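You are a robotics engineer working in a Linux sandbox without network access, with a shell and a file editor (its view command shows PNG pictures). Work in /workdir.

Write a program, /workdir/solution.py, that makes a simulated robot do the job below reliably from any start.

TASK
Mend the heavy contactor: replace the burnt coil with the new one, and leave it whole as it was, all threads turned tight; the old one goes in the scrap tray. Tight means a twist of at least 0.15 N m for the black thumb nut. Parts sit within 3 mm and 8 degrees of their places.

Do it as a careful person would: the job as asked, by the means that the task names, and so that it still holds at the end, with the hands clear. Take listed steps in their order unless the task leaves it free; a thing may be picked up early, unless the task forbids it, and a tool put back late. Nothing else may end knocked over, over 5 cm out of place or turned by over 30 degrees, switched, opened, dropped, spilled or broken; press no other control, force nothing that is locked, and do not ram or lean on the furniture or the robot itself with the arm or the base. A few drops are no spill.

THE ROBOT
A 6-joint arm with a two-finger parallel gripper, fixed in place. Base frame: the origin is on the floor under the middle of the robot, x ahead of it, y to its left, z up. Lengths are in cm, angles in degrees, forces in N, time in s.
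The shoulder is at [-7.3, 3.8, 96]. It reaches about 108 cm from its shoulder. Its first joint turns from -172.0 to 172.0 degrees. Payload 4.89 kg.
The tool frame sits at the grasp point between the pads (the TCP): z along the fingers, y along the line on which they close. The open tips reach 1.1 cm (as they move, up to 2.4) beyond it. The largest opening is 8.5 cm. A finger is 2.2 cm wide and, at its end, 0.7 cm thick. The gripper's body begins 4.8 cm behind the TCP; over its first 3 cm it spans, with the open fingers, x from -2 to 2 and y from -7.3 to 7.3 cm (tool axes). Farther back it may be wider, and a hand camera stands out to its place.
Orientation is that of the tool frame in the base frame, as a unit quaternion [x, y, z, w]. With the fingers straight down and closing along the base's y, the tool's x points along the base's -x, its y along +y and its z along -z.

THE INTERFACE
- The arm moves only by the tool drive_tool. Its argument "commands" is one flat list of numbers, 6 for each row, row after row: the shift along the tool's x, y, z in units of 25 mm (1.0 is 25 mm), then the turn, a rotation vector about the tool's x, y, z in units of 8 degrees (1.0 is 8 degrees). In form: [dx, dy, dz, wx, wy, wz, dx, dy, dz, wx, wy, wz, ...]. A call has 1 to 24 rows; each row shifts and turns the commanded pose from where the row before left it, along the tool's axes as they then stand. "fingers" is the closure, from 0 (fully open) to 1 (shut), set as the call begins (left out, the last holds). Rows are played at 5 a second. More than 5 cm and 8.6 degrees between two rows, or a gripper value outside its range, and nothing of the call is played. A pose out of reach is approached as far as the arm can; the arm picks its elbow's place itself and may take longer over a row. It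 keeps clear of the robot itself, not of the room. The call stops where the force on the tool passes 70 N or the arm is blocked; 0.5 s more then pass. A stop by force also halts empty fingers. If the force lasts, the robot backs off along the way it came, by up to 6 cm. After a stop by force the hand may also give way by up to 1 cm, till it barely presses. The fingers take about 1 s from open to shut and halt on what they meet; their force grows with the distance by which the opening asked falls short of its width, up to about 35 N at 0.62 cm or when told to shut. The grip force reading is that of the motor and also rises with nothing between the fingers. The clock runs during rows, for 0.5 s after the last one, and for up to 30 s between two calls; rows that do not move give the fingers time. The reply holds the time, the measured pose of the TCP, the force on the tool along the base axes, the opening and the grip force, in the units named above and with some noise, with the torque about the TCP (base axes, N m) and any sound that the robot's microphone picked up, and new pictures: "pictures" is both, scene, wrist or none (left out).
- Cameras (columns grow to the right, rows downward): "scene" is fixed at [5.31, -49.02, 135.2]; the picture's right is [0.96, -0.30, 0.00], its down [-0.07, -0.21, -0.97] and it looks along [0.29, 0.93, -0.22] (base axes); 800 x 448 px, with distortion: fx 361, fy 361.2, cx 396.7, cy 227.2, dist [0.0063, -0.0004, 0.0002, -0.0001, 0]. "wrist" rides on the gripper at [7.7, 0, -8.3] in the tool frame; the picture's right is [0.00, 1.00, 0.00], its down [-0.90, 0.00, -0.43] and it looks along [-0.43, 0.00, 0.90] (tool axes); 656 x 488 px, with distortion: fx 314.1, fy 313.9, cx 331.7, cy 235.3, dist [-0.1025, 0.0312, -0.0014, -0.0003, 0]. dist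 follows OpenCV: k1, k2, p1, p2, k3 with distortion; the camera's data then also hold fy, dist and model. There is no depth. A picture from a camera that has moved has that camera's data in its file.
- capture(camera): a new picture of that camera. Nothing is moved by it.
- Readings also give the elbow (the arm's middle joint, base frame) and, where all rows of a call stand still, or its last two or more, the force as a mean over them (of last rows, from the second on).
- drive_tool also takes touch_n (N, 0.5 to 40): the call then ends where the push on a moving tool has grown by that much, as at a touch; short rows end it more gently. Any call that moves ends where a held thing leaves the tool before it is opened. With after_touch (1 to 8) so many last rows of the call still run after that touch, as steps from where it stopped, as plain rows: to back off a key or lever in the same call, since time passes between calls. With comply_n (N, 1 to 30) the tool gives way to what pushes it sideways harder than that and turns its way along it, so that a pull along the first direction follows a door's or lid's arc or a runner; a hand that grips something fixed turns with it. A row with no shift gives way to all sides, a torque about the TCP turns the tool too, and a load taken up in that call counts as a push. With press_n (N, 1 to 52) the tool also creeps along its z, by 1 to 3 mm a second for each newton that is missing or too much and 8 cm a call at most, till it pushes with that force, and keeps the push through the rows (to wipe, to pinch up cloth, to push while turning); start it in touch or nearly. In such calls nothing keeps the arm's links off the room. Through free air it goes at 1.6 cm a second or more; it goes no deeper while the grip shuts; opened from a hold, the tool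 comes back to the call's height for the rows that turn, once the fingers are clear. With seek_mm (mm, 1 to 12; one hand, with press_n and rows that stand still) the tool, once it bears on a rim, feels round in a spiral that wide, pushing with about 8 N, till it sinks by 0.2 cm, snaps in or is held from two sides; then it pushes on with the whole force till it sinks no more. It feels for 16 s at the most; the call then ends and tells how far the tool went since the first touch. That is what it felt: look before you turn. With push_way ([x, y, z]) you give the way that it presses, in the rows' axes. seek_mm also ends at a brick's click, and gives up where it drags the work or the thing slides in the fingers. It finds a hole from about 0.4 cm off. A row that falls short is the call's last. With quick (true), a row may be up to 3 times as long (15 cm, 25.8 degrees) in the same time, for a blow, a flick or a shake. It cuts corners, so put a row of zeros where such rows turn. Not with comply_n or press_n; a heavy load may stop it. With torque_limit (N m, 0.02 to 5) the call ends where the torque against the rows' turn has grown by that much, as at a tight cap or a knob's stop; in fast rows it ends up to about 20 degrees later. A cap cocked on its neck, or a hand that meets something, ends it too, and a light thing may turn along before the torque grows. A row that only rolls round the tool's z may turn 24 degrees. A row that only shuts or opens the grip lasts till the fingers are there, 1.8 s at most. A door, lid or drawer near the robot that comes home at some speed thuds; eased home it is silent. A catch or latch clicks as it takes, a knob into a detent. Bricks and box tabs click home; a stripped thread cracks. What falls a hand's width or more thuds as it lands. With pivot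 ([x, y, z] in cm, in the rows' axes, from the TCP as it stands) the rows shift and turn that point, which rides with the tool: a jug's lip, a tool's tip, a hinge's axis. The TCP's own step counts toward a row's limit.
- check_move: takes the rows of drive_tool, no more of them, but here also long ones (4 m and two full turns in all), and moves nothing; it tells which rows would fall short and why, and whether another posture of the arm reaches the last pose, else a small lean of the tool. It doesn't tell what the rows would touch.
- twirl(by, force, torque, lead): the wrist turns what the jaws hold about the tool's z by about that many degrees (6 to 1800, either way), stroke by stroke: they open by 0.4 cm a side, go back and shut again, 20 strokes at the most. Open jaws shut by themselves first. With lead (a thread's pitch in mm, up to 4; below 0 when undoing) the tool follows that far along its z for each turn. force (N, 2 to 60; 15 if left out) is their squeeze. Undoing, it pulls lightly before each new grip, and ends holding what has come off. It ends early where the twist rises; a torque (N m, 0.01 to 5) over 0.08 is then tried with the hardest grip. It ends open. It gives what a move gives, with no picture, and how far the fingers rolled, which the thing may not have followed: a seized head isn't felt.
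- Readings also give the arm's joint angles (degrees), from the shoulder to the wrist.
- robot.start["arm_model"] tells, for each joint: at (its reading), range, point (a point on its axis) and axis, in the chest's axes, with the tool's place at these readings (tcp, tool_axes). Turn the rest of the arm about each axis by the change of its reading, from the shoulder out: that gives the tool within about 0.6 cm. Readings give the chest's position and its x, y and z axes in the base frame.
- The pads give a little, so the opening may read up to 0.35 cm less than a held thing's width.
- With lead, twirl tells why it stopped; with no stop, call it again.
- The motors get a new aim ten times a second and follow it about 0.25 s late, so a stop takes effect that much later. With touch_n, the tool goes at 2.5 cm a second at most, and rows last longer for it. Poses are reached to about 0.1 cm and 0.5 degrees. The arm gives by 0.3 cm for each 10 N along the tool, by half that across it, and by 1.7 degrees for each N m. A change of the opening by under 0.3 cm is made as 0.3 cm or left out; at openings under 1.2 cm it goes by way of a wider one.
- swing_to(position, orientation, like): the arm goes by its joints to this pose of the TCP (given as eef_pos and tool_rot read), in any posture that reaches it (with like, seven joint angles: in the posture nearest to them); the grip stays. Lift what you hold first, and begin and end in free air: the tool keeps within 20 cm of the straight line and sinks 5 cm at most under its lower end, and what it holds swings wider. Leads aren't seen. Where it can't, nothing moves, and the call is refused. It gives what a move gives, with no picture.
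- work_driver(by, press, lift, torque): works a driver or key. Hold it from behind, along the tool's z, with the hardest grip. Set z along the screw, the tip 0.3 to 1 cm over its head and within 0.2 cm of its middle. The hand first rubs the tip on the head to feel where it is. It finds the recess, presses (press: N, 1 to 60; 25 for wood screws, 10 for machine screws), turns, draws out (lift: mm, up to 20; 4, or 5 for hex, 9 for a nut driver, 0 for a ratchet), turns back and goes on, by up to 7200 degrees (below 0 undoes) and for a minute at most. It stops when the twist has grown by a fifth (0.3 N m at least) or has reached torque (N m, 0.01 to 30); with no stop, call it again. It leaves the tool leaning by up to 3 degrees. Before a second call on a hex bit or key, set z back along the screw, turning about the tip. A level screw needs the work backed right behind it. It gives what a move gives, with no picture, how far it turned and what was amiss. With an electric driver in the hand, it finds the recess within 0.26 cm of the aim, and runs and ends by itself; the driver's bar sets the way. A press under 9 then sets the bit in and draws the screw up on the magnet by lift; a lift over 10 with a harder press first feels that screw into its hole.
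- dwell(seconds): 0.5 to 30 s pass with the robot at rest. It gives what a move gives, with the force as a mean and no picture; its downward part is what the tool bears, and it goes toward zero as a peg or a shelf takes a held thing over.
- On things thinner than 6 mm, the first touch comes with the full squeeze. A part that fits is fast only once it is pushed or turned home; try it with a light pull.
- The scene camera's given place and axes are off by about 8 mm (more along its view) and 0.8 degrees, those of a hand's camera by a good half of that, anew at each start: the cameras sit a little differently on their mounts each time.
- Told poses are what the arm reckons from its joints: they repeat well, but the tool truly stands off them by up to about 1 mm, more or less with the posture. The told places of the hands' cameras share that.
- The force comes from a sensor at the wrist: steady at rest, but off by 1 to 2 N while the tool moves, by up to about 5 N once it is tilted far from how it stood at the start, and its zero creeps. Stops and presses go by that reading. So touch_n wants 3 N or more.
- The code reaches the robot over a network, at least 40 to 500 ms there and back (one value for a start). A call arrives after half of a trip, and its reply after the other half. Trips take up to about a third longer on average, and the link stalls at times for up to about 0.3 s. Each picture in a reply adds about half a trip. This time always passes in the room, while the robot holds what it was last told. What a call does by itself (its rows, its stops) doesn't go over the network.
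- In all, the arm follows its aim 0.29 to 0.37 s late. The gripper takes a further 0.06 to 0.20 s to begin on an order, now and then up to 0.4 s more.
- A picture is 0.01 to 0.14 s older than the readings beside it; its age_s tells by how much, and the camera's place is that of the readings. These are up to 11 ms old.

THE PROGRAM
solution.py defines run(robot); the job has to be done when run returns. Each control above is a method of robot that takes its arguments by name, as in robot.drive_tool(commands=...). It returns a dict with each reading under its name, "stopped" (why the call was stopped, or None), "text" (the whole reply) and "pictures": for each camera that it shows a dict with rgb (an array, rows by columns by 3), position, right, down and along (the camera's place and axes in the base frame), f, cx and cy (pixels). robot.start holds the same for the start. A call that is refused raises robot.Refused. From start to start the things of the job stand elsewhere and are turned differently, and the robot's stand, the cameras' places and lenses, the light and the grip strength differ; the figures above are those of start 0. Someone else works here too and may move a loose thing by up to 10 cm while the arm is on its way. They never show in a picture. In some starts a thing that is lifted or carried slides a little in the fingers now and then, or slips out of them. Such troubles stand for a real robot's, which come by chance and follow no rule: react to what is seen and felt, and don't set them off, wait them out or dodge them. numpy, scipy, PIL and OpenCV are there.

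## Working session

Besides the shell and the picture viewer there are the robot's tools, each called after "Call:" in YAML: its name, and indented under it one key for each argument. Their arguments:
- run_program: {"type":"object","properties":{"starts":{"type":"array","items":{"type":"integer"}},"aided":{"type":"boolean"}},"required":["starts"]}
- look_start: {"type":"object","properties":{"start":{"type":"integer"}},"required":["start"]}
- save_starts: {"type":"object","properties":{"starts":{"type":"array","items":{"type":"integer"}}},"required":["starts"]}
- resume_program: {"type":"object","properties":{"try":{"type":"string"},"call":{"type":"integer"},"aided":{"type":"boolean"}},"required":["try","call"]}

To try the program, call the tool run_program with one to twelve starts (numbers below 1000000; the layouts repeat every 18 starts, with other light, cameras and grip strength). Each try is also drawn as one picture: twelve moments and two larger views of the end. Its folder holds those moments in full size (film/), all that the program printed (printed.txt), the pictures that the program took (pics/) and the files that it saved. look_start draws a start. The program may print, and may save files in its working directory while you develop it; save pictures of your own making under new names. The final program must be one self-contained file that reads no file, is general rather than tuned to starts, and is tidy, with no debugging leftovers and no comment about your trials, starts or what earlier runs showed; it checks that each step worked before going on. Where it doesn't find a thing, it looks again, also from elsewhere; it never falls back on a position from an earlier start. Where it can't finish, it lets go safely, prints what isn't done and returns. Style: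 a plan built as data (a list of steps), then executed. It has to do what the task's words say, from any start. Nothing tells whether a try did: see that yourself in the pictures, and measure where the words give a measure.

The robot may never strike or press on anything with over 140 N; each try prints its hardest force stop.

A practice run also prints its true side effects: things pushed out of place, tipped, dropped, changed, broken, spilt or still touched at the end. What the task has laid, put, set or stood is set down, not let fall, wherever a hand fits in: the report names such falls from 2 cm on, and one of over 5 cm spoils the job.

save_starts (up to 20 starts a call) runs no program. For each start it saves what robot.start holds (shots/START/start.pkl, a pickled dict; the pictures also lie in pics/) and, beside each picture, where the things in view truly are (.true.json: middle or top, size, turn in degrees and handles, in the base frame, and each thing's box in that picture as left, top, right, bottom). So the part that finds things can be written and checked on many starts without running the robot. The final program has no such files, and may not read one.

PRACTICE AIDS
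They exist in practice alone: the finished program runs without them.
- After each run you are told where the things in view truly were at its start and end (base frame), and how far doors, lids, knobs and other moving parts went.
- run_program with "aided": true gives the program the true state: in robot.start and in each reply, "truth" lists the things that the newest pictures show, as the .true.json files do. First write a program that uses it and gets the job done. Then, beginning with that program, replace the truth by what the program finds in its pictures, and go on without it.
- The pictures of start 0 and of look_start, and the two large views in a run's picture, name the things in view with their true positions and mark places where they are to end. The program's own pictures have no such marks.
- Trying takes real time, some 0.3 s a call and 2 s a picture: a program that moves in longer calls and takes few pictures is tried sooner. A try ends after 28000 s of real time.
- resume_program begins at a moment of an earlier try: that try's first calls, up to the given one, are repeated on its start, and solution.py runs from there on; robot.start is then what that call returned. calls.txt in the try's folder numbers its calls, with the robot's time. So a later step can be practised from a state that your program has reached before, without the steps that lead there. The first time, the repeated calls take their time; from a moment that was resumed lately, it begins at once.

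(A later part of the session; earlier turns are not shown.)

```bash
cd /workdir && cat src/b_vis.py
```

```text
# ------------------------------------------------------------------------------------------ vision

CAMERA_PLACE = (7.7, 0, -8.3)


class View:
    """A wrist picture. `mount` is the camera's shared, slowly learnt offset from its told place."""

    def __init__(self, picture, tool, opening, mount):
        self.lens, self.tool, self.mount = picture, tool, mount
        self.hand = (hand_shape(opening), tool)
        axes = np.array([picture['right'], picture['down'], picture['along']]).T
        self.told = pose(apply(tool, CAMERA_PLACE))
        self.told[:3, :3] = Rotation.from_matrix(axes).as_matrix()
        self.rgb = cv2.GaussianBlur(np.asarray(picture['rgb'], np.float32), (0, 0), 0.6)
        self.height, self.width = self.rgb.shape[:2]

    def camera(self, mount=None):
        return self.told @ nudged(np.eye(4), self.mount if mount is None else mount)

    def eye(self):
        return self.camera()[:3, 3]

    def project(self, points, mount=None):
        camera, lens = self.camera(mount), self.lens
        local = (points - camera[:3, 3]) @ camera[:3, :3]
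        x, y = np.moveaxis(np.clip(local[..., :2] / np.maximum(local[..., 2:], 1e-3), -2, 2), -1, 0)
        k1, k2, p1, p2, k3 = lens['dist']
        r2 = x * x + y * y
        gain = 1 + r2 * (k1 + r2 * (k2 + r2 * k3))
        return np.stack([lens['f'] * (x * gain + 2 * p1 * x * y + p2 * (r2 + 2 * x * x)) + lens['cx'],
                         lens['fy'] * (y * gain + 2 * p2 * x * y + p1 * (r2 + 2 * y * y)) + lens['cy']], -1)

    def holds(self, pixels, margin=4):
        return ((pixels > margin) & (pixels < [self.width - margin, self.height - margin])).all(-1)

    def sees(self, points, things):
        return self.holds(self.project(points)) & ~blocked(points, self.eye(), [self.hand, *things])

    def colours(self, points):
        """The logarithms of red, green and blue at the points."""
        return np.log(sample(cv2.GaussianBlur(self.rgb, (0, 0), 1.2), self.project(points)[None])[0] + 8)

    def facing(self, shape, poses):
        """Which of the shape's edge samples are turned toward the camera, at a pose or at each of several."""
        sight = np.einsum('...i,...ij->...j', self.eye() - poses[..., :3, 3], poses[..., :3, :3])
        face, flank = (sight @ normal.T - (normal * shape.place).sum(1) for normal in (shape.face, shape.flank))
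        grazing = 0.15 * np.linalg.norm(sight, axis=-1, keepdims=True)
        return np.where(shape.faint, face * flank < 0, np.maximum(face, flank) > grazing)

    def shown(self, shape, where, others):
        """The indices of the shape's edge samples that this view shows."""
        index = np.flatnonzero(self.facing(shape, where))
        return index[self.sees(apply(where, shape.place[index]), [(shape, where), *others])]

    def unexplained(self, known):
        """A mask of the pixels that lie on no edge of the known things."""
        mask = np.ones((self.height, self.width), np.uint8)
        for shape, where in known:
            index = self.shown(shape, where, [thing for thing in known if thing[1] is not where])
            ends = shape.place[index] + np.multiply.outer([-EDGE_STEP, EDGE_STEP], shape.way[index])
            cv2.polylines(mask, np.int32(self.project(apply(where, ends)) + 0.5).swapaxes(0, 1).copy(), False, 0, 2)
        return mask

    def edge_distances(self, mask):
        """For each of eight directions, each pixel's distance to an edge within the mask that runs that way."""
        scale = 100 / np.sqrt(self.rgb.mean(2, keepdims=True) + 30)
        gx, gy = (cv2.Sobel(self.rgb, cv2.CV_32F, *order, scale=0.125) * scale for order in ((1, 0), (0, 1)))
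        angle = np.arctan2(2 * (gx * gy).sum(2), (gx * gx - gy * gy).sum(2)) / 2
        strength = np.sqrt((gx * gx + gy * gy).sum(2))
        slopes = np.int16(strength * np.cos(angle)), np.int16(strength * np.sin(angle))
        edges = cv2.Canny(*slopes, 110, 170, L2gradient=True) * cv2.erode(mask, np.ones((3, 3))) > 0
        runs = [edges & (np.abs(wrap(np.degrees(angle) - 22.5 * i, 180)) < 22) for i in range(8)]
        return np.array([cv2.distanceTransform(np.uint8(~run), cv2.DIST_L2, 3) for run in runs])

    def match(self, shape, poses, distances, slack):
        """How well the shape's edges match the picture's at each of the poses, to within `slack` cm."""
        pixels = self.project(apply(poses, shape.place))
        way = self.project(apply(poses, shape.place + 0.01 * shape.way)) - pixels
        counts = self.facing(shape, poses) & self.holds(pixels)
        column, row = np.moveaxis(np.int32(pixels + 0.5) * counts[..., None], -1, 0)
        normal = np.int32(np.round(np.arctan2(way[..., 0], -way[..., 1]) * 8 / np.pi))
        reach = slack * self.lens['f'] / np.linalg.norm(self.eye() - poses[:, :3, 3], axis=1, keepdims=True)
        near, across = (np.exp(-(distances[(normal + k) % 8, row, column] / reach) ** 2) for k in (0, 4))
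        return ((near - 0.4 * across) * counts).sum(1) / (counts.sum(1) + 0.06 * len(shape.place))

    def ray(self, pixels):
        lens = self.lens
        matrix = np.array([[lens['f'], 0, lens['cx']], [0, lens['fy'], lens['cy']], [0, 0, 1]], float)
        flat = cv2.undistortPoints(np.float64(pixels)[:, None], matrix, np.float64(lens['dist']))
        return np.pad(flat[:, 0], ((0, 0), (0, 1)), constant_values=1) @ self.camera()[:3, :3].T

    def dark_spots(self, count):
        """Pixels in the middle of the most marked dark round spots of about a thumb nut's size."""
        grey = np.log(self.rgb.max(2) + 30)
        depth = cv2.GaussianBlur(grey, (0, 0), 13) - cv2.GaussianBlur(cv2.medianBlur(grey, 5), (0, 0), 5.5)
        rows, columns = np.nonzero(depth >= cv2.dilate(depth, np.ones((13, 13))))
        best = np.argsort(-depth[rows, columns])[:count]
        return np.stack([columns[best], rows[best]], 1)

    def find_edges(self, shape, where, others, reach):
        """For each shown sample: the nearest strong edge across it, within `reach` pixels."""
        index = self.shown(shape, where, others)
        pixels = self.project(apply(where, shape.place[index]))
        way = self.project(apply(where, shape.place[index] + 0.01 * shape.way[index])) - pixels
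        way /= np.linalg.norm(way, axis=1, keepdims=True) + 1e-9
        inward = np.stack([way[:, 1], -way[:, 0]], 1)
        if not len(index):
            return index, pixels, inward, np.zeros(0)
        steps = span(reach + 1, 0.5)
        across = pixels[:, None] + steps[:, None] * inward[:, None]
        profile = sum(sample(self.rgb, across + slide * way[:, None]) for slide in (-1.2, 0, 1.2)) / 3
        slope = profile[:, 2:] - profile[:, :-2]
        strength = np.linalg.norm(slope, axis=2) / np.sqrt(profile[:, 1:-1].mean(2) + 30)
        strength *= shape.tone[index, None] * slope.sum(2) >= 0
        before, here, after = strength[:, :-2], strength[:, 1:-1], strength[:, 2:]
        merit = np.minimum(here, 2.0) * (here >= before) * (here > after) * np.exp(-(steps[2:-2] / reach) ** 2)
        best = np.arange(len(index)), merit.argmax(1)
        bend = np.minimum(before[best] - 2 * here[best] + after[best], -1e-6)
        offset = steps[2:-2][best[1]] + 0.25 * np.clip((before[best] - after[best]) / bend, -1, 1)
        weight = np.clip((here[best] - 0.5) / 1.0, 0, 1) * (merit[best] > 0)
        return index, pixels + offset[:, None] * inward, inward, weight


def sample(image, pixels):
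    return cv2.remap(image, pixels.astype(np.float32), None, cv2.INTER_LINEAR, borderMode=cv2.BORDER_REPLICATE)


def refine(shape, where, views, others, freedom, reaches=(5, 3, 2, 1.5)):
    """Fit the pose to the edges. `freedom` gives the spread allowed to each of the six changes of
    the pose; six more entries let the camera's mount change too."""
    freedom = np.array(freedom, float)
    mount = views[0].mount
    start_mount, free = mount.copy(), np.flatnonzero(freedom)
    change = np.zeros(12)
    for reach in reaches:
        found = [view.find_edges(shape, nudged(where, change[:6]), others, reach) for view in views]

        def misfit(values):
            change[free] = values * freedom[free]
            points = apply(nudged(where, change[:6]), shape.place)
            misses = [((view.project(points[index], start_mount + change[6:]) - edge) * inward).sum(1) * weight
                      for view, (index, edge, inward, weight) in zip(views, found)]
            return np.concatenate([*misses, 0.3 * values])

        misfit(least_squares(misfit, change[free] / freedom[free], loss='cauchy', f_scale=reach / 3, max_nfev=8).x)
        mount[:] = start_mount + change[6:]
    return nudged(where, change[:6])


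def agreement(shape, where, views, others, masks=()):
    """The share of the shown edge samples that have an edge right under them, and their number.
    Where a view comes with a mask, only the samples within it count."""
    hits = []
    for view, mask in itertools.zip_longest(views, masks):
        index, edge, inward, weight = view.find_edges(shape, where, others, 2)
        pixels = view.project(apply(where, shape.place[index]))
        hit = np.minimum(2 * weight, 1) * np.exp(-(((pixels - edge) * inward).sum(1) / 1.3) ** 4)
        hits.append(hit if mask is None else hit[mask[tuple(np.int32(pixels + 0.5).T[::-1])] > 0])
    hits = np.concatenate(hits)
    return hits.sum() / max(len(hits), 1), len(hits)


class Matcher:
    """Rates poses of a shape by those edges in some views that the known things do not explain."""

    def __init__(self, shape, views, known):
        self.samples = np.random.default_rng(0).permutation(shape.samples)
        self.masks = [view.unexplained(known) for view in views]
        self.maps = [(view, view.edge_distances(mask)) for view, mask in zip(views, self.masks)]

    def score(self, poses, slack, detail=240):
        shape = Shape(samples=self.samples[:detail])
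        return np.concatenate([sum(view.match(shape, stack, distances, slack) for view, distances in self.maps)
                               for stack in np.array_split(poses, len(poses) // 500 + 1)])

    def best(self, poses, slack, count=1):
        """The best of the poses that differ from each other."""
        if len(poses) > 8000:
            poses = poses[np.argsort(-self.score(poses, 1.3 * slack, 60))[:max(8000, len(poses) // 25)]]
        scores, chosen = self.score(poses, slack), []
        for _ in range(count):
            chosen.append(poses[scores.argmax()])
            change = np.abs(poses - chosen[-1])
            scores[(change[:, :3, 3].max(1) < 1.2) & (change[:, :3, :3].max((1, 2)) < 0.3)] = -9
        return chosen

    def improve(self, poses, length):
        """Each of the poses after a random search around it, shifted and turned in all ways."""
        random = np.random.default_rng(0)
        for slack in (0.4, 0.4, 0.3, 0.3, 0.2, 0.2, 0.14):
            changes = random.normal(size=(100, 6)) * np.linspace(0, slack, 100)[:, None]
            trials = np.array([nudged(where, changes * np.repeat([1, 8 + 60 / length], 3)) for where in poses])
            scores = self.score(trials.reshape(-1, 4, 4), slack).reshape(len(poses), -1)
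            poses = trials[np.arange(len(poses)), scores.argmax(1)]
        return poses


def find_contactor(view):
    """The pose of the whole contactor in a picture from afar, or None. Its two nuts give the guesses."""
    rays = view.ray(view.dark_spots(70))
    rays /= -rays[:, 2:]
    guesses = []
    for a, b in itertools.combinations(rays, 2):
        depth = (STUDS[1] - STUDS[0]) / np.linalg.norm(a - b)
        if 22 < depth < 48:
            guesses.append(pose(view.eye() + depth * (a + b) / 2 - 11.5 * Z, heading(a - b)))
    if not guesses:
        return None
    changes = grid(span(0.5, 0.5), span(0.5, 0.5), span(1.0, 1.0), [0], [0], span(3, 3))
    starts = Matcher(WHOLE, [view], []).best(np.concatenate([nudged(guess, changes) for guess in guesses]), 0.4, 6)
    fits = [refine(WHOLE, start, [view], [], [1, 1, 1, 0, 0, 4]) for start in starts]
    marks = [agreement(WHOLE, fit, [view], [])[0] for fit in fits]
    return fits[np.argmax(marks)] if max(marks) > 0.62 else None


def calibrate(rough, views):
    """The contactor's pose and the camera's mount, from views of it from all sides."""
    poses = nudged(rough, grid(span(2, 0.25), span(2, 0.25), span(1.5, 0.75), [0], [0], [0]))
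    fits = [refine(WHOLE, Matcher(WHOLE, [view], []).best(poses, 0.25)[0], [view], [], [1, 1, 1, 0, 0, 2])
            for view in views]
    system = np.vstack([np.hstack([np.eye(3), -view.told[:3, :3]]) for view in views] + [0.05 * np.eye(6)[3:]])
    solved = np.linalg.lstsq(system, np.concatenate([fit[:3, 3] for fit in fits] + [np.zeros(3)]), rcond=None)[0]
    views[0].mount[:3] += solved[3:]
    where = shifted(fits[0], solved[:3] - fits[0][:3, 3])
    return refine(WHOLE, where, views, [], [1, 1, 0, 0, 0, 2] + [0.5] * 6, (6, 4, 3, 2, 1.5))


class BenchMap:
    """Maps of the bench top around the contactor, laid out in the contactor's frame."""

    CELL, CORNER, COUNT = 0.5, np.array([-50.0, -28.0]), (201, 113)

    def __init__(self, frame):
        self.frame = frame
        self.cells = np.pad(self.CORNER + self.CELL * grid(*map(range, self.COUNT)), ((0, 0), (0, 1)))
        self.to_rim = np.zeros(self.COUNT, np.float32)
        self.backdrop = np.zeros(self.COUNT, np.float32)
        self.wood = None
        self.grown_backdrop = functools.lru_cache(None)(lambda radius: self.grown(self.backdrop, radius or 1.0) - 1)

    def learn(self, views, things):
        """See how far each cell is from the rim of the bare wood. Whatever stands behind that, such as
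        the leaflet, counts as a steep slope."""
        points = apply(self.frame, self.cells)
        gap = gaps(points + 0.3 * Z, things)
        bare, woods = gap < 2, []
        for view in views:
            shown, colours = view.sees(points, things), view.colours(points)
            woods.append(np.median(colours[shown & (gap > 2) & (gap < 5)], axis=0))
            red, green, blue = (colours - woods[-1]).T
            bare |= shown & (abs(red - green) < 0.06) & (abs(green - blue - 0.03) < 0.09) & (abs(green + 0.15) < 0.5)
        self.wood = np.median(woods, axis=0)
        bare = self.without_specks(bare, 5)
        self.to_rim = self.depth_within(bare)
        self.backdrop = np.clip(3 * self.depth_within(self.without_specks(~bare & (self.cells[:, 1] > 5), 8)), 0, 28)
        self.grown_backdrop.cache_clear()

    def without_specks(self, mask, size):
        return cv2.morphologyEx(np.uint8(mask).reshape(self.COUNT), cv2.MORPH_OPEN, np.ones((size, size))).ravel() > 0

    def depth_within(self, mask):
        mask = np.uint8(mask).reshape(self.COUNT)
        inside, outside = (cv2.distanceTransform(part, cv2.DIST_L2, 5) for part in (mask, 1 - mask))
        return self.CELL * (inside - outside)

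    def heights(self, things):
        """A map of how high the things stand over the bench."""
        signs, back = grid(*[(-1, 1)] * 3), np.linalg.inv(self.frame)
        boxes = [apply(back @ where, box[:3] + signs * box[3:]) for shape, where in things for box in shape.boxes]
        layer = np.zeros(self.COUNT, np.float32)
        for corners in sorted(boxes, key=lambda corners: corners[:, 2].max()):
            outline = np.int32(np.round((corners[:, :2] - self.CORNER) / self.CELL))
            cv2.fillConvexPoly(layer, cv2.convexHull(outline[:, ::-1].copy()), float(corners[:, 2].max()))
        return layer

    def grown(self, layer, radius):
        """How high the middle of a ball of this radius lies when the ball rests on the layer."""
        steps = []
        for angle in np.radians([0, 22.5, 45, 67.5]):
            size = 2 * int(radius * np.sin(angle + np.pi / 8) / self.CELL) + 1
            disc = cv2.getStructuringElement(cv2.MORPH_ELLIPSE, (size, size))
            steps.append(cv2.dilate(layer, disc) + radius * np.cos(angle))
        return np.max(steps, axis=0)

    def read(self, layer, points):
        """A layer's values under points given in the base frame."""
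        local = (points - self.frame[:3, 3]) @ self.frame[:3, :2]
        index = np.clip(np.int32((local - self.CORNER) / self.CELL + 0.5), 0, np.array(self.COUNT) - 1)
        return np.reshape(layer, self.COUNT)[index[..., 0], index[..., 1]]

    def lift_needed(self, layer, points):
        """How far each set of points has to rise to lie on the layer; below 0 if it is above it."""
        return (self.read(layer, points) + self.frame[2, 3] - points[..., 2]).max(-1)
```

```bash
cd /workdir && cat src/d_world.py
```

```text
# ------------------------------------------------------------------------------------------- parts

NUT_START = 0.6         # how far above its seat a nut rests on the start of the thread
TRAY_FLOOR = 0.4
SEEN = 0.5              # share of a model's edges that shows a part to be where it is expected
FOUND = 0.62            # rating that shows a part to be where it was not expected

# Ways in which a part can lie on the bench, as (pitch, roll).
UPRIGHT = [(0, 0)]
ANY_FACE = UPRIGHT + [(0, 180), (0, 90), (0, -90), (90, 0), (-90, 0)]

# Colours, as ranges of shade and of blueness; both are logarithms of ratios to the bench's wood.
BLACK = [(-9, -0.6), (-1.1, 9)]
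BROWN = [(-9, -0.5), (-9, -0.12)]
PALE = [(-2.2, 9), (-0.25, 9)]
SHINY = [(-9, 9), (-0.7, 9)]


class Part:
    """A loose thing. `seat` is its place in the contactor; `turns` leave it looking the same."""

    def __init__(self, shape, size, colour, seat, turns, attitudes):
        self.shape, self.size, self.colour, self.seat = shape, np.array(size), np.array(colour), seat
        self.turns, self.attitudes = turns, attitudes
        self.round = len(turns) > 2
        self.skin = shape.skin(0.7)
        self.pose = self.last_pose = self.first_pose = None
        self.doubt = None       # a view that should have shown the part but did not
        self.fallen = False
        self.idle_moves = 0     # moves in a row that have brought it no nearer to its goal

    def middle(self, where):
        return apply(where, self.size[2] / 2 * Z)

    def bottom(self, where):
        return apply(where, self.skin)[:, 2].min()

    def spins(self, where):
        """Whether a turn about the vertical leaves the part looking the same."""
        return self.round and abs(where[2, 2]) > 0.97

    def overturned(self, where):
        return where @ pose(self.size[2] * Z, roll=180)

    def placed(self, where):
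        self.pose, self.doubt = where, None
        self.last_pose = self.last_pose if where is None else where


def make_parts():
    any_turn, half_turn = range(0, 360, 45), (0, 180)
    coil = [(0, 0, 1.8), half_turn, ANY_FACE + [(0, 163)]]
    parts = {
        'arc cover': Part(COVER, (12, 3, 1.4), PALE, (0, 0, 9.4), [0], ANY_FACE),
        'terminal head': Part(HEAD, (12, 5.6, 2.4), PALE, (0, 0, 7), [0], ANY_FACE),
        'magnet carrier': Part(CARRIER, (8, 4, 2.8), BLACK, (0, 0, 5.4), [0], ANY_FACE + [(0, 55)]),
        'burnt coil': Part(COIL, (5.8, 4.6, 2.8), BROWN, *coil),
        'new coil': Part(COIL, (5.8, 4.6, 2.8), PALE, *coil),
        'scrap tray': Part(TRAY, (12, 10, 2.6), BROWN, None, half_turn, UPRIGHT),
    }
    for side, stud, peg in zip(('left', 'right'), STUDS, PEGS):
        parts[f'{side} nut'] = Part(NUT, (2.4, 2.4, 1.4), BLACK, (stud, 0, 10.8), any_turn, ANY_FACE[:4])
        parts[f'{side} spring'] = Part(SPRING, (1.5, 1.5, 2.2), SHINY, (peg, 0, 4.6), any_turn, UPRIGHT + [(0, 90)])
    return dict(sorted(parts.items(), key=lambda item: -item[1].size.prod()))


class World:
    """What is known of the contactor, the bench and the parts, and how pictures add to it."""

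    def __init__(self):
        self.parts = make_parts()
        self.tray = self.parts['scrap tray']
        self.frame = self.bench = None
        self.survey = None      # views from before anything was touched, and the things in them

    def things(self, *but):
        placed = [part for part in self.parts.values() if part.pose is not None and part not in but]
        return [(BASE, self.frame)] + [(part.shape, part.pose) for part in placed]

    def level(self):
        return self.frame[2, 3]

    def yaw(self):
        return heading(self.frame[:, 0])

    def over(self, place, yaw):
        return self.frame @ pointing_down(place, yaw)

    def seat(self, part):
        return self.frame @ pose(part.seat)

    def is_seated(self, part, where):
        if part.seat is None or where is None:
            return False
        error = np.linalg.inv(self.seat(part)) @ where
        rise = 0.25 + (NUT_START if part.shape is NUT else 0)
        return (np.hypot(*error[:2, 3]) < 0.3 and -0.3 < error[2, 3] < rise and tilt(error) < 6
                and (part.round or abs(wrap(heading(error[:, 0]), 180)) < 6))

    def has_arrived(self, part, goal):
        if goal == 'seat' or part.pose is None:
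            return self.is_seated(part, part.pose)
        height, skin = part.bottom(part.pose) - self.level(), apply(part.pose, part.skin)
        if goal == 'tray':
            inside = np.abs(apply(np.linalg.inv(self.tray.pose), skin)[:, :2]) < self.tray.size[:2] / 2
            return inside.all() and height < TRAY_FLOOR + 0.4 and tilt(part.pose) < 8
        return tilt(part.pose) < 5 and height < 0.25 and gaps(skin, self.things(part)).min() > 0.9

    # ---- checking parts where they are expected

    def is_missing(self, part, view):
        """Whether the view should show the part but does not."""
        if view is None or part.pose is None or np.linalg.norm(part.pose[:3, 3] - view.eye()) > 36:
            return False
        share, count = agreement(part.shape, part.pose, [view], self.things(part))
        return share < 0.25 and count > 0.6 * view.facing(part.shape, part.pose).sum()

    def review(self, view):
        for part in self.parts.values():
            if self.is_missing(part, view):
                part.doubt = view

    def fit_level(self, part, guess, view, reach):
        """The part's best pose near the guess, at the same height and tilt, and its share of edges found."""
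        others, turn = self.things(part), 0 if part.spins(guess) else 1
        poses = nudged(guess, grid(span(reach, 0.15), span(reach, 0.15), [0], [0], [0], span(turn * 6 * reach, 2)))
        fits = [refine(part.shape, start, [view], others, [0.3, 0.3, 0, 0, 0, 2 * turn], (4, 2.5, 1.5))
                for start in [guess] + Matcher(part.shape, [view], others).best(poses, 0.15)]
        fits = [fit for fit in fits if np.linalg.norm((fit - guess)[:3, 3]) < 1.5 * reach + 0.1] or [guess]
        return max(((fit, agreement(part.shape, fit, [view], others)[0]) for fit in fits), key=lambda pair: pair[1])

    def confirm(self, part, view, guess, reach):
        """Take the part's pose from the view if it is near the guess; tells whether it is."""
        where, share = self.fit_level(part, guess, view, reach)
        part.placed(where if share > SEEN else None)
        return share > SEEN

    # ---- finding parts that could be anywhere

    def around(self, part):
        """The other things, as far as their places are not in doubt."""
        return self.things(part, *[other for other in self.parts.values() if other.doubt is not None])

    def let_down(self, part, poses, ground):
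        """The poses moved up or down until the part lies on the ground."""
        points = np.random.default_rng(0).permutation(part.skin)[:100]
        points = np.vstack([points, part.shape.skin(99)[:40]])
        poses[:, 2, 3] += np.concatenate([self.bench.lift_needed(ground, apply(stack, points))
                                          for stack in np.array_split(poses, len(poses) // 2000 + 1)])
        return poses

    def candidates(self, part, centre, radius, attitudes):
        """Poses in which the part could lie around the centre: flat on a face, or askew on other things."""
        heights = self.bench.heights(self.around(part))
        ground = cv2.morphologyEx(heights, cv2.MORPH_OPEN, np.ones((3, 3)))
        cells = apply(self.frame, self.bench.cells)
        wanted = np.linalg.norm((cells - centre)[:, :2], axis=1) < radius
        if self.survey:
            wanted &= self.bench.backdrop.ravel() < 2
        cells = cells[wanted & (part.round | (self.bench.cells % 1 == 0).all(1))]
        turned = []
        for pitch, roll in attitudes:
            period = 360 if roll % 90 or part.shape is NUT else 180
            yaws = [0] if part.spins(pose(pitch=pitch, roll=roll)) else np.arange(0, period, 15 if part.round else 7.5)
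            turned += [pose(yaw=yaw, pitch=pitch, roll=roll) for yaw in yaws]
        poses = np.tile(turned, (len(cells), 1, 1))
        poses[:, :3, 3] = np.repeat(cells, len(turned), axis=0) - poses[:, :3, 2] * part.size[2] / 2
        poses = [self.let_down(part, poses, ground)]
        cells = cells[self.bench.read(cv2.dilate(heights, np.ones((2 * int(part.size[0]) + 1,) * 2)), cells) > 0]
        if len(attitudes) > 1 and len(cells):
            random, count = np.random.default_rng(0), int(np.clip(60 * len(cells), 8000, 20000))
            for layer, spread in itertools.product((ground, heights), (15, 90)):
                places = random.choice(cells, count) + random.uniform(-0.5, 0.5, (count, 3))
                changes = np.hstack([places, random.normal(0, spread, (count, 3)) * [1, 1, 1.5]])
                poses.append(self.let_down(part, nudged(pose(yaw=self.yaw()), changes), layer))
        return np.concatenate(poses)

    def flattened(self, part, where):
        """The pose of rest that this one comes close to, on the part's seat or flat on something, or None."""
        if part.shape is SPRING and tilt(where) > 90:
            where = part.overturned(where)
        up = where[2, :3]
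        upward = unit(up * [1, 1, 0]) if part.round and abs(up[2]) < 0.7 else np.sign(up) * (abs(up) == abs(up).max())
        turn = turn_onto(where[:3, :3] @ upward, Z)
        flat = nudged(where, [0, 0, 0, *turn])
        flat = shifted(flat, part.middle(where) - part.middle(flat))
        levels = [0, TRAY_FLOOR, 0.8] + ([part.seat[2]] if part.seat else [])
        drop = min((part.bottom(flat) - self.level() - level for level in levels), key=abs)
        return shifted(flat, -drop * Z) if np.linalg.norm(turn) < 2 + 36 / part.size[0] and abs(drop) < 0.4 else None

    def is_at_rest(self, part, where):
        """Whether the part's middle lies over the places at which it touches the bench or other things."""
        skin = apply(where, part.skin)
        touches = skin[(skin[:, 2] < self.level() + 0.2) | (gaps(skin, self.around(part)) < 0.25), :2]
        hull = cv2.convexHull(np.float32(touches)) if len(touches) else None
        return hull is not None and cv2.pointPolygonTest(hull, part.middle(where)[:2].tolist(), True) > -0.15

    def has_its_colour(self, part, where, views):
        skin, things = apply(where, part.skin), self.around(part) + [(part.shape, where)]
        colours = np.vstack([view.colours(skin)[view.sees(skin, things)] for view in views]) - self.bench.wood
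        if len(colours) < 5:
            return False
        colour = np.array([np.percentile(colours[:, 1], 25), np.median(colours[:, 2] - colours[:, 0])])
        return (part.colour[:, 0] < colour).all() and (colour < part.colour[:, 1]).all()

    def rating(self, part, where, views, masks):
        """How sure it is that the part lies at this pose, and on how many edge samples that rests."""
        others, middle = self.around(part), part.middle(where)
        share, count = agreement(part.shape, where, views, others, masks)
        twins = [part.middle(other) for shape, other in others if shape is part.shape]
        if (share < 0.3 or count < 15 * len(views) or part.bottom(where) < self.level() - 0.3
                or any(np.linalg.norm(twin - middle) < 0.8 * part.size.min() for twin in twins)):
            return 0, count
        share -= 0.3 * (not self.has_its_colour(part, where, views)) + 0.15 * (not self.is_at_rest(part, where))
        if self.is_seated(part, where):
            return share + 0.1, count
        if self.survey and np.linalg.norm(middle - part.middle(part.first_pose)) > 2:
            share -= max(0, agreement(part.shape, where, *self.survey)[0] - 0.35)
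        return share, count

    def locate(self, part, views, centre, radius, attitudes, hints=()):
        """The likeliest poses of the part around the centre, each with its rating, best first."""
        others = self.around(part)
        matcher = Matcher(part.shape, views, others)
        starts = matcher.best(self.candidates(part, centre, radius, attitudes), 0.3 if part.round else 0.5, 24)
        starts = matcher.best(matcher.improve(starts, part.size[0]), 0.14, 6) + starts[:3] + list(hints)
        if len(attitudes) > 1:
            starts += [part.overturned(start) for start in starts[:2] + list(hints)]
        if part.last_pose is not None:
            starts += [part.last_pose, self.seat(part)] if part.seat else [part.last_pose]
        rated = []
        for start in starts:
            fits = [refine(part.shape, start, views, others, [0.3] * 3 + [5] * 3, (4, 2.5, 1.5))]
            for flat in (self.flattened(part, fits[0]), self.flattened(part, start)):
                if flat is not None and len(fits) == 1:
                    freedom = [0.3, 0.3, 0, 0, 0, 0 if part.spins(flat) else 2]
                    fits.append(refine(part.shape, flat, views, others, freedom, (3, 1.5)))
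            for fit, bonus in zip(fits, (0, 0.08)):
                rating, count = self.rating(part, fit, views, matcher.masks)
                rated.append(((rating + bonus - 0.3) * np.sqrt(count), fit, rating + bonus))
        return [(fit, rating) for _, fit, rating in sorted(rated, key=lambda entry: -entry[0]) if rating > 0.4]
```

```bash
cd /workdir && cat src/c_arm.py src/e_plan.py
```

```text
# --------------------------------------------------------------------------------------------- arm

FULL_OPENING = 8.5

Posture = collections.namedtuple('Posture', 'first last spare joints')


class Unfinished(Exception):
    """The job cannot go on."""


def pointing_down(place, yaw, pitch=0.0):
    """A tool pose with the fingers down and the camera looking along `yaw`; `pitch` lowers the camera."""
    return pose(place, yaw, 180 - pitch)


def lean_and_yaw(tool):
    """A tool pose as a turn about the vertical and then a lean (a level rotation vector)."""
    lean = turn_onto(-Z, tool[:3, 2])
    return lean, heading(Rotation.from_rotvec(-lean, degrees=True).apply(-tool[:3, 0]))


def closure(opening):
    return float(np.clip(1 - opening / FULL_OPENING, 0, 1))


def thinned(path, step):
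    """The fewest of the poses, the last among them, that lie at most `step` and 8 degrees apart."""
    kept = [path[0]]
    for before, tool in zip(path, path[1:]):
        if np.linalg.norm(tool[:3, 3] - kept[-1][:3, 3]) > step or angle_between(tool, kept[-1]) > 8.2:
            kept.append(before)
    return kept + [path[-1]]


def nearest_on(path, place):
    """The pose along the path that lies nearest to the place."""
    between = [shifted(a, share * (b - a)[:3, 3]) for a, b in zip(path, path[1:]) for share in np.linspace(0, 1, 26)]
    return min(between, key=lambda tool: np.linalg.norm(tool[:3, 3] - place))


class Arm:
    """Drives the tool along lists of poses and keeps track of the pose last commanded."""

    def __init__(self, robot):
        self.robot, self.mount = robot, np.zeros(6)
        model = robot.start['arm_model']
        points, axes = np.array(model['point']), np.array(model['axis'])
        self.shoulder = points[0] + robot.start['chest position']
        self.upper_arm, self.forearm = np.linalg.norm(np.cross(points[[1, 3]] - points[[3, 4]], axes[1]), axis=1)
        self.stretch = self.upper_arm + self.forearm
        self.side_offset = (points[6] - points[0]) @ axes[1]
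        self.wrist_length = abs((points[6] - points[4]) @ axes[5])
        self.tool_length = abs((model['tcp'] - points[5]) @ axes[6])
        self.note(robot.start)
        self.aim = self.tool

    def note(self, reply):
        self.reply, self.opening = reply, reply['gripper_width']
        self.tool = pose(reply['eef_pos'])
        self.tool[:3, :3] = Rotation.from_quat(reply['tool_rot']).as_matrix()

    def posture(self, tool):
        """For a tool pose: the first and last joints' angles, the reach to spare, and the places of the
        wrist's three joints and the elbow."""
        outer = tool[:3, 3] - self.tool_length * tool[:3, 2]
        out = outer - self.shoulder
        first = heading(out) - np.degrees(np.arcsin(min(1, self.side_offset / np.hypot(*out[:2]))))
        side = along(first + 90)
        link = unit(np.cross(tool[:3, 2], side))
        inner = outer - self.wrist_length * link
        end = inner - self.side_offset * side
        reach, way = np.linalg.norm(end - self.shoulder), unit(end - self.shoulder)
        ahead = (reach ** 2 + self.upper_arm ** 2 - self.forearm ** 2) / (2 * reach)
        elbow = self.shoulder + ahead * way + np.sqrt(max(0, self.upper_arm ** 2 - ahead ** 2)) * np.cross(way, side)
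        last = heading([-link @ tool[:3, 0], link @ tool[:3, 1]])
        return Posture(first, last, self.stretch - reach, np.array([outer, inner, end, elbow]))

    def glide(self, start, end, step=4.0, turn_step=8.0):
        """Poses from start to end, turning the way that the last joint's range allows."""
        (lean, yaw), (end_lean, end_yaw) = lean_and_yaw(start), lean_and_yaw(end)
        before, after = self.posture(start), self.posture(end)
        turn = after.first - after.last - before.first + before.last
        turn += wrap(end_yaw - yaw - turn)
        shift, tip = end[:3, 3] - start[:3, 3], end_lean - lean
        count = int(max(np.linalg.norm(shift) / step, (abs(turn) + np.linalg.norm(tip)) / turn_step)) + 1
        shares = np.arange(1, count + 1)[:, None] / count
        turned = nudged(pointing_down(start[:3, 3], yaw), shares * [*shift, 0, 0, turn])
        return list(nudged(turned, np.pad(lean + shares * tip, ((0, 0), (3, 0)))))

    def follow(self, path, look=False, **options):
        """Drive through the poses; tells whether the tool got to the last one."""
        path = [self.aim, *path] + [path[-1]] * (2 if look else 0)
        changes = [np.linalg.inv(a) @ b for a, b in zip(path, path[1:])]
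        rows = [[*(c[:3, 3] / 2.5), *(Rotation.from_matrix(c[:3, :3]).as_rotvec(degrees=True) / 8)] for c in changes]
        for first in range(0, len(rows), 24):
            pictures = 'wrist' if look and first + 24 >= len(rows) else 'none'
            commands = np.ravel(rows[first:first + 24]).tolist()
            self.note(self.robot.drive_tool(commands=commands, pictures=pictures, **options))
            if self.reply['stopped']:
                break
        error = self.tool[:3, 3] - path[-1][:3, 3]
        if self.reply['stopped'] or np.linalg.norm(error) > 1.0 or angle_between(self.tool, path[-1]) > 5:
            on_path = "row's line" in (self.reply['stopped'] or '')
            self.aim = nearest_on(path, self.tool[:3, 3]) if on_path else self.tool
            return False
        self.aim = path[-1]
        if look and np.linalg.norm(self.reply['wrist_force']) < 4:
            twist = Rotation.from_matrix(self.tool[:3, :3] @ self.aim[:3, :3].T).as_rotvec(degrees=True)
            self.aim = nudged(self.aim, 0.2 * np.concatenate([error, twist]))
        return True

    def move(self, end, step=4.0, **options):
        return self.follow(self.glide(self.aim, end, step), **options)

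    def rise(self, height, step=2.0, **options):
        return self.move(shifted(self.aim, height * Z), step, **options)

    def set_fingers(self, opening):
        self.note(self.robot.drive_tool(commands=[0.0] * 6, fingers=closure(opening)))

    def twirl(self, **options):
        self.note(self.robot.twirl(**options))
        self.aim = self.tool

    def view(self):
        """The view that came with the last reply, or else a new one."""
        if 'wrist' not in (self.reply.get('pictures') or {}):
            self.note(self.robot.drive_tool(commands=[0.0] * 6, pictures='wrist'))
        return View(self.reply['pictures']['wrist'], self.tool, self.opening, self.mount)


# ---------------------------------------------------------------------------------------- planning

TRAVEL_HEIGHT = 14.0    # of the empty hand over the bench, clear of the studs
CARRY_HEIGHT = 4.0      # of a carried part over the bench, clear of other loose parts
APPROACH = 5.5          # distance from which the hand looks at a part before it takes it
ARM_RADIUS = 7.5        # of the wrist's joints and the forearm, with some room to spare
FEELER = 1.0            # opening at which the finger tips touch or slide things
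FORBIDDEN = 100.0       # cost of what cannot be done

Grasp = collections.namedtuple('Grasp', 'tool width opening target goal')


def backed(tool, distance):
    return tool @ pose(-distance * Z)


def lean_cost(tool):
    lean = 180 - tilt(tool)
    return 0.06 * lean + 0.001 * lean ** 2


def quarter_turns(part, up):
    """How many quarter turns in the hand bring the part upright; `up` is the vertical in its own frame."""
    if abs(up[2]) > 0.8:
        return 0 if up[2] > 0 else 2
    return 2 if part.size[0] > FULL_OPENING - 1 and abs(up[1]) > abs(up[0]) else 1


class Planner:
    """Chooses viewpoints, routes, places to put things, and grasps."""

    def __init__(self, world, arm):
        self.world, self.arm = world, arm
        self.failed = []        # tool poses at which a part could not be taken

    # ---- what the arm can do

    def strain(self, *tools):
        """A cost for poses near the ends of the arm's reach or of its last joint's range."""
        postures = [self.arm.posture(tool) for tool in tools]
        spare, last = min(posture.spare for posture in postures), max(abs(posture.last) for posture in postures)
        return max(0, 3 - spare) + FORBIDDEN * (spare < 0.6 or last > 168)

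    def within_reach(self, tool, spare=1.5):
        while self.arm.posture(tool).spare < spare:
            tool = shifted(tool, -0.5 * unit((tool[:3, 3] - self.arm.shoulder) * [1, 1, 0]))
        return tool

    def arm_points(self, tool):
        """Points along the wrist and the outer half of the forearm."""
        joints = self.arm.posture(tool).joints
        between = [joints[i] + share * (joints[i + 1] - joints[i])
                   for i, shares in enumerate([(0, 0.5), (0, 0.5), (0, 0.15, 0.3, 0.45)]) for share in shares]
        return np.array(between)

    def crowding(self, tools, opening, things):
        """A cost for how near the hand, at these poses, and the arm, at the first one, come to the things."""
        bench, (points, room) = self.world.bench, hand_points(round(float(opening), 1))
        hand, arm = np.vstack(apply(np.array(tools), points)), self.arm_points(tools[0])
        gap = np.minimum(gaps(hand, things), hand[:, 2] - self.world.level() + 0.1)
        arm_gap = np.minimum(gaps(arm, things, 2 * ARM_RADIUS), arm[:, 2] - self.world.level()).min() - ARM_RADIUS
        behind = max(0, bench.lift_needed(bench.grown_backdrop(0), hand),
                     bench.lift_needed(bench.grown_backdrop(ARM_RADIUS - 2), arm))
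        return (15 * max(0, (np.tile(room, len(tools)) - gap).max()) + 3 * max(0, 1.5 - arm_gap) + 5 * behind
                + FORBIDDEN * (min(gap.min(), arm_gap) < 0))

    def vantage(self, point, distance):
        """Two tool poses for views of a point from different sides."""
        world, chosen = self.world, []
        height = max(point[2] + distance - 6, world.level() + distance)
        poses = [self.within_reach(pointing_down([*point[:2], height] + back * along(yaw), yaw))
                 for back in (0, -4) for yaw in world.yaw() + np.arange(0, 360, 45)]

        def cost(tool):
            eye = apply(tool, CAMERA_PLACE)
            hidden = blocked(point + grid((-1, 1), (-1, 1), [0.5]), eye, world.things()).mean()
            alike = sum(np.exp(-np.linalg.norm(eye - apply(other, CAMERA_PLACE)) / 6) for other in chosen)
            return (self.strain(tool) + self.crowding([tool], FULL_OPENING, world.things()) + 9 * alike + 4 * hidden
                    - 0.3 * tool[:3, 0] @ self.arm.aim[:3, 0])

        for _ in range(2):
            chosen.append(poses.pop(np.argmin([cost(tool) for tool in poses])))
        return chosen

    def route(self, end, opening, cargo=None):
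        """The shortest low way that clears everything, from over the tool to over `end`.
        `cargo` are points of a carried part, in the tool frame."""
        world, bench, arm, start = self.world, self.world.bench, self.arm, self.arm.aim
        heights = bench.heights(world.things())
        under_arm = np.maximum(bench.grown(heights, ARM_RADIUS + 1), bench.grown_backdrop(ARM_RADIUS - 2))
        under_hand = np.maximum(cv2.dilate(heights, np.ones((5, 5))), bench.grown_backdrop(0)) + 1.4
        under_hand = np.maximum(under_hand, TRAVEL_HEIGHT if cargo is None else CARRY_HEIGHT)
        points = hand_points(round(float(opening), 1))[0]
        points = points if cargo is None else np.vstack([points, cargo])
        across = (end - start)[:3, 3]
        detours = [[], [shifted(start, across)], [shifted(end, -across)]]
        detours += [[shifted(tool, 7 * along(world.yaw() + angle))]
                    for tool in (start, end) for angle in range(0, 360, 90)]
        routes = []
        for stops in detours:
            legs = zip([start, *stops], [*stops, end])
            tools = np.array([start] + [tool for a, b in legs for tool in arm.glide(a, b, 0.75, 2.7)])
            need = bench.lift_needed(under_hand, apply(tools, points))
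            arms = np.array([self.arm_points(tool) for tool in tools[::2]])
            need[::2] = np.maximum(need[::2], bench.lift_needed(under_arm, arms))
            need[[0, -1]] = np.maximum(need[[0, -1]], 0)
            index = np.arange(len(need))
            need = (tools[:, 2, 3] + need - 1.1 * np.abs(index - index[:, None])).max(1)
            tools[:, 2, 3] = np.minimum(np.maximum.accumulate(need), np.maximum.accumulate(need[::-1])[::-1])
            over = tools[:, 2, 3] - world.level()
            routes.append((over.sum() + over.max() ** 2 + 30 * self.strain(*tools[::4]), list(tools)))
        tools = [self.within_reach(tool, 0.5) for tool in min(routes, key=lambda route: route[0])[1]]
        return thinned(tools, 4.0 if cargo is None else 2.9)

    # ---- where to put things

    def free_spots(self, part, things, footprint):
        """Places on the bare bench for a part with this footprint, each with a cost, best first."""
        world, bench = self.world, self.world.bench
        room = bench.depth_within(bench.heights(things) == 0)
        places = np.pad(bench.cells[(bench.cells % 1 == 0).all(1) & (bench.to_rim.ravel() > 1)], ((0, 0), (0, 3)))
        turns = [0] if footprint[0] == footprint[1] else [0, 90, -90]
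        spots = np.concatenate([world.frame @ nudged(pose(yaw=turn), places) for turn in turns])
        outline = apply(spots, filler(*footprint, 0, 0).skin(1.0))
        to_things, to_rim = (bench.read(layer, outline).min(1) for layer in (room, bench.to_rim))
        radius = np.linalg.norm((spots[:, :3, 3] - self.arm.shoulder)[:, :2], axis=1)
        wanted = 3 if tilt(part.last_pose) < 20 else 5
        cost = (1.5 * np.maximum(0, wanted - to_things) ** 2 + 0.15 * np.maximum(0, 6 + 3 * part.round - to_rim) ** 2
                + 0.15 * np.linalg.norm(spots[:, :2, 3] - part.last_pose[:2, 3], axis=1)
                + 0.5 * np.maximum(0, radius - self.arm.stretch)
                + 1.5 * (np.abs(spots[:, :3, 0] @ world.frame[:3, 0]) < 0.5))
        cost[(to_things < 1.5) | (to_rim < 1.0)] = np.inf
        grips = [pointing_down((tip_reach(part.size[1]) + 0.3) * Z, turn) for turn in (0, 180, 90, 270)]
        for index in np.argsort(cost):
            hands = (spots[index] @ grip for grip in grips[:4 if part.round else 2] if np.isfinite(cost[index]))
            if any(self.strain(hand) + self.crowding([hand], part.size[1] + 1.6, things) < 1 for hand in hands):
                yield cost[index], spots[index]
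                cost[np.abs(spots - spots[index]).max((1, 2)) < wanted - 0.5] = np.inf

    def parking_spots(self, part, footprint):
        """Free spots for the part that leave room for the larger parts still to be taken out."""
        world = self.world
        things = world.things(part)
        for other in world.parts.values():
            larger = other.size[:2].prod() > part.size[:2].prod()
            if larger and other.shape is not COIL and world.is_seated(other, other.pose):
                for _, spot in itertools.islice(self.free_spots(other, things, other.size[:2]), 1):
                    things.append((other.shape, spot))
        return (list(itertools.islice(self.free_spots(part, things, footprint), 6))
                or list(itertools.islice(self.free_spots(part, world.things(part), footprint), 6)))

    def targets(self, part, tool, goal, spots):
        """Where the part could go from this grip, as lists of (cost, pose) that differ only in place and heading.
        If not to its goal, then onto the bench: upright, or a quarter turn nearer to upright."""
        world = self.world
        if goal == 'seat':
            seat = shifted(world.seat(part), (NUT_START if part.shape is NUT else 0) * Z)
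            yield goal, [(0, seat @ pose(yaw=turn)) for turn in part.turns]
        if goal == 'tray':
            floor = shifted(world.tray.pose, TRAY_FLOOR * Z)
            yield goal, [(0.1 * (turn % 180 > 0), floor @ pose(yaw=turn)) for turn in range(0, 360, 45)]
        extra = 0 if goal == 'bench' else 15
        turns = part.turns if tilt(part.pose) < 20 or part.round else (0, 180)
        yield 'bench', [(extra + cost, spot @ pose(yaw=turn)) for cost, spot in spots(*part.size[:2]) for turn in turns]
        if tilt(part.pose) > 20:
            across = tool[:3, 1] @ part.pose[:3, :3]
            if abs(across[2]) < 0.5:
                ups = [unit(np.cross(across, Z)), unit(np.cross(Z, across)), -Z]
            else:
                ups = [unit(part.pose[2, :3] * [1, 1, 0])] if part.round else [X, -X, Y, -Y]
            for up in ups:
                lying = nudged(np.eye(4), [0, 0, 0, *turn_onto(up + 1e-6 * X, Z)])
                lying = shifted(lying, -part.middle(lying) * [1, 1, 0] - part.bottom(lying) * Z)
                width = round(2 * np.linalg.norm(apply(lying, part.skin)[:, :2], axis=1).max())
                yield 'bench', [(extra + 22 * quarter_turns(part, up) + cost, spot @ pose(yaw=turn) @ lying)
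                                for cost, spot in spots(width, width) for turn in range(0, 360, 45)]

    def outlook(self, part, where, things):
        """A cost for how hard it will be to give the part its next quarter turn from this pose."""
        left = quarter_turns(part, where[2, :3])
        if left == 0:
            return 0
        ways = [heading(where[:3, :3] @ side) for side in ([Z] if left == 1 else [X, -X])]
        hands = [backed(pointing_down(part.middle(where) + 0.5 * Z, way + turn, pitch), 2.3)
                 for way in ways for turn, pitch in ((180, 32), (0, -56))]
        return min(25, *(self.strain(hand, backed(hand, APPROACH)) + self.crowding([hand], 6, things) for hand in hands))

    # ---- how to take things

    def closing_lines(self, part):
        """The lines along which the fingers can close on the part, each with a cost and the part's width."""
        axes = part.pose[:3, :3].T
        if not part.round:
            return [(3 * (i != 1) + 4 * (width > FULL_OPENING - 1), axes[i], width)
                    for i, width in enumerate(part.size) if width < FULL_OPENING]
        if abs(axes[2, 2]) < 0.85:
            return [(0, unit(np.cross(axes[2], Z)), part.size[0]), (3, axes[2], part.size[2])]
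        return [(0.2 * (turn > 0), unit(np.cross(axes[2], along(self.world.yaw() + turn))), part.size[0])
                for turn in (0, 45, 90, 135)]

    def grips(self, part):
        """Ways to close on the part as it lies: a cost, the tool's pose at its middle, and the width."""
        for (cost, line, width), sign, pitch in itertools.product(self.closing_lines(part), (1, -1), span(64, 8)):
            if abs(line[2]) < 0.85:
                across = sign * line
                ahead = unit(np.cross(across, -Z))
                tool = pose(part.middle(part.pose))
                tool[:3, :3] = np.array([ahead, across, np.cross(ahead, across)]).T
                tool = tool @ pose(pitch=-pitch)
                yield cost + lean_cost(tool), tool, width

    def reach_in(self, part, tool, width, target):
        """The tool pose with the pads as deep on the part as the ground allows, here and at the target."""
        extent = np.abs(tool[:3, 2] @ part.pose[:3, :3]) @ part.size / 2
        tool = backed(tool, tip_reach(width) - min(extent - 0.25, 1.0))
        corners = grid((-1.15, 1.15), (-width / 2 - 0.8, width / 2 + 0.8), [tip_reach(width)])
        for where in (part.pose, target):
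            carry = where @ np.linalg.inv(part.pose)
            up = carry[2, :3] - tool[:3, 1] * (carry[2, :3] @ tool[:3, 1])
            floor = part.bottom(where) + (0.25 if tilt(part.pose) < 10 else 0.12)
            tool = shifted(tool, max(0, floor - apply(carry @ tool, corners)[:, 2].min()) * up / max(up @ up, 0.3))
        return tool

    def entering(self, part, tool, width):
        """The cost of getting the open hand round the part and of lifting it, and the opening for that."""
        hover, choices = backed(tool, APPROACH), []
        for play, cost in ((1.6, 0), (0.7, 1)):
            opening = min(width + play, FULL_OPENING)
            poses = [tool, backed(tool, 2.5), hover, shifted(tool, 3 * Z)]
            cost += self.crowding(poses, opening, self.world.things(part))
            own = self.crowding([tool, hover, shifted(hover, 4 * Z)], opening, [(part.shape, part.pose)])
            choices.append((cost + FORBIDDEN * (own >= FORBIDDEN), opening))
        cost, opening = min(choices)
        tried = sum(np.linalg.norm((tool - other)[:3, 3]) < 1.5 and angle_between(tool, other) < 20
                    for other in self.failed)
        return cost + 0.4 * FORBIDDEN * tried + self.strain(tool, hover), opening

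    def leaving(self, part, release, width):
        """The cost of letting go of the part and of drawing the hand back."""
        poses = [release, backed(release, 2.5), backed(release, APPROACH), shifted(release, 4 * Z)]
        return self.strain(*poses) + self.crowding(poses, min(width + 0.8, FULL_OPENING), self.world.things(part))

    def is_idle(self, part, goal, aim, target):
        """Whether a move to the target leaves the part as far from its goal as it is now."""
        before, after = (quarter_turns(part, where[2, :3]) for where in (part.pose, target))
        return after >= before and (aim != goal or after > 0)

    def choose_grasp(self, part, goal):
        """The easiest way to take the part and to set it down at its goal, or on the way there; None if none."""
        arm, lowest, best = self.arm, 1.5 * FORBIDDEN, None

        @functools.lru_cache(None)
        def spots(*footprint):
            found = self.parking_spots(part, footprint)
            return [(cost - found[0][0], spot) for cost, spot in found]

        for grip_cost, grip, width in sorted(self.grips(part), key=lambda entry: entry[0]):
            for aim, targets in self.targets(part, grip, goal, spots):
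                if not targets or grip_cost + targets[0][0] >= lowest:
                    continue
                tool = self.reach_in(part, grip, width, targets[0][1])
                hold = np.linalg.inv(tool) @ part.pose
                releases = [target @ np.linalg.inv(hold) for _, target in targets]
                shortfall = max(0, part.middle(hold)[2] - tip_reach(width) + 0.2)
                idling = 20 * part.idle_moves * self.is_idle(part, goal, aim, targets[0][1])
                cost = grip_cost + lean_cost(releases[0]) + 10 * shortfall + idling
                if cost + targets[0][0] >= lowest or 180 - tilt(releases[0]) > (4 if aim == 'seat' else 68):
                    continue
                entering, opening = self.entering(part, tool, width)
                cost += entering + 0.002 * abs(arm.posture(tool).last - arm.posture(arm.aim).last)
                for (extra, target), release in zip(targets, releases if entering < FORBIDDEN else []):
                    total = cost + extra + 0.012 * abs(arm.posture(release).last - arm.posture(tool).last)
                    leaving = self.leaving(part, release, width) if total < lowest else FORBIDDEN
                    if leaving < FORBIDDEN and total + leaving < lowest:
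                        total += leaving + self.outlook(part, target, self.world.things(part))
                        if total < lowest:
                            lowest, best = total, Grasp(tool, width, opening, target, aim)
        part.idle_moves = part.idle_moves + 1 if best and self.is_idle(part, goal, best.goal, best.target) else 0
        return best

    def easiest(self, choices, opening, things):
        """Of several moves, given as (cost, start, end), the start and end of the one that suits the hand best."""
        costs = [cost + self.strain(start, end) + self.crowding([start, end, backed(start, 3)], opening, things)
                 + 0.002 * abs(self.arm.posture(start).last - self.arm.posture(self.arm.aim).last)
                 for cost, start, end in choices]
        if min(costs) >= FORBIDDEN:
            raise Unfinished('the hand has no room to get at the part')
        return choices[np.argmin(costs)][1:]

    def choose_slide(self, part):
        """Tool poses at the start and the end of a slide that takes a hemmed-in part out into the open."""
        world, bench = self.world, self.world.bench
        skin, middle, things = apply(part.pose, part.skin), part.middle(part.pose), world.things(part)
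        height = part.bottom(part.pose) - world.level()
        if height > 2 or world.is_seated(part, part.pose):
            raise Unfinished('the part lies where the hand cannot take it')
        room = np.clip(np.minimum(bench.depth_within(bench.heights(things) < height + 0.3), bench.to_rim), -9, 4)

        def effort(shift):
            rooms = [np.sort(bench.read(room, skin + share * shift))[:20].mean() for share in np.linspace(0, 1, 7)]
            return 0.2 * np.linalg.norm(shift) - rooms[-1] + 5 * (rooms[0] - min(rooms))

        shift = min((length * along(angle) for length, angle in grid((2, 4, 6), range(0, 360, 15))), key=effort)
        top = skin[np.linalg.norm((skin - middle)[:, :2], axis=1) < 2, 2].max()
        tools = [(2 * aside, pointing_down([*middle[:2], top + tip_reach(FEELER)] + aside * along(yaw), yaw + turn))
                 for aside, yaw, turn in grid((0, 0.5, 1.0), range(0, 360, 30), (0, 180))]
        return self.easiest([(cost, tool, shifted(tool, shift)) for cost, tool in tools], FEELER, things)
```

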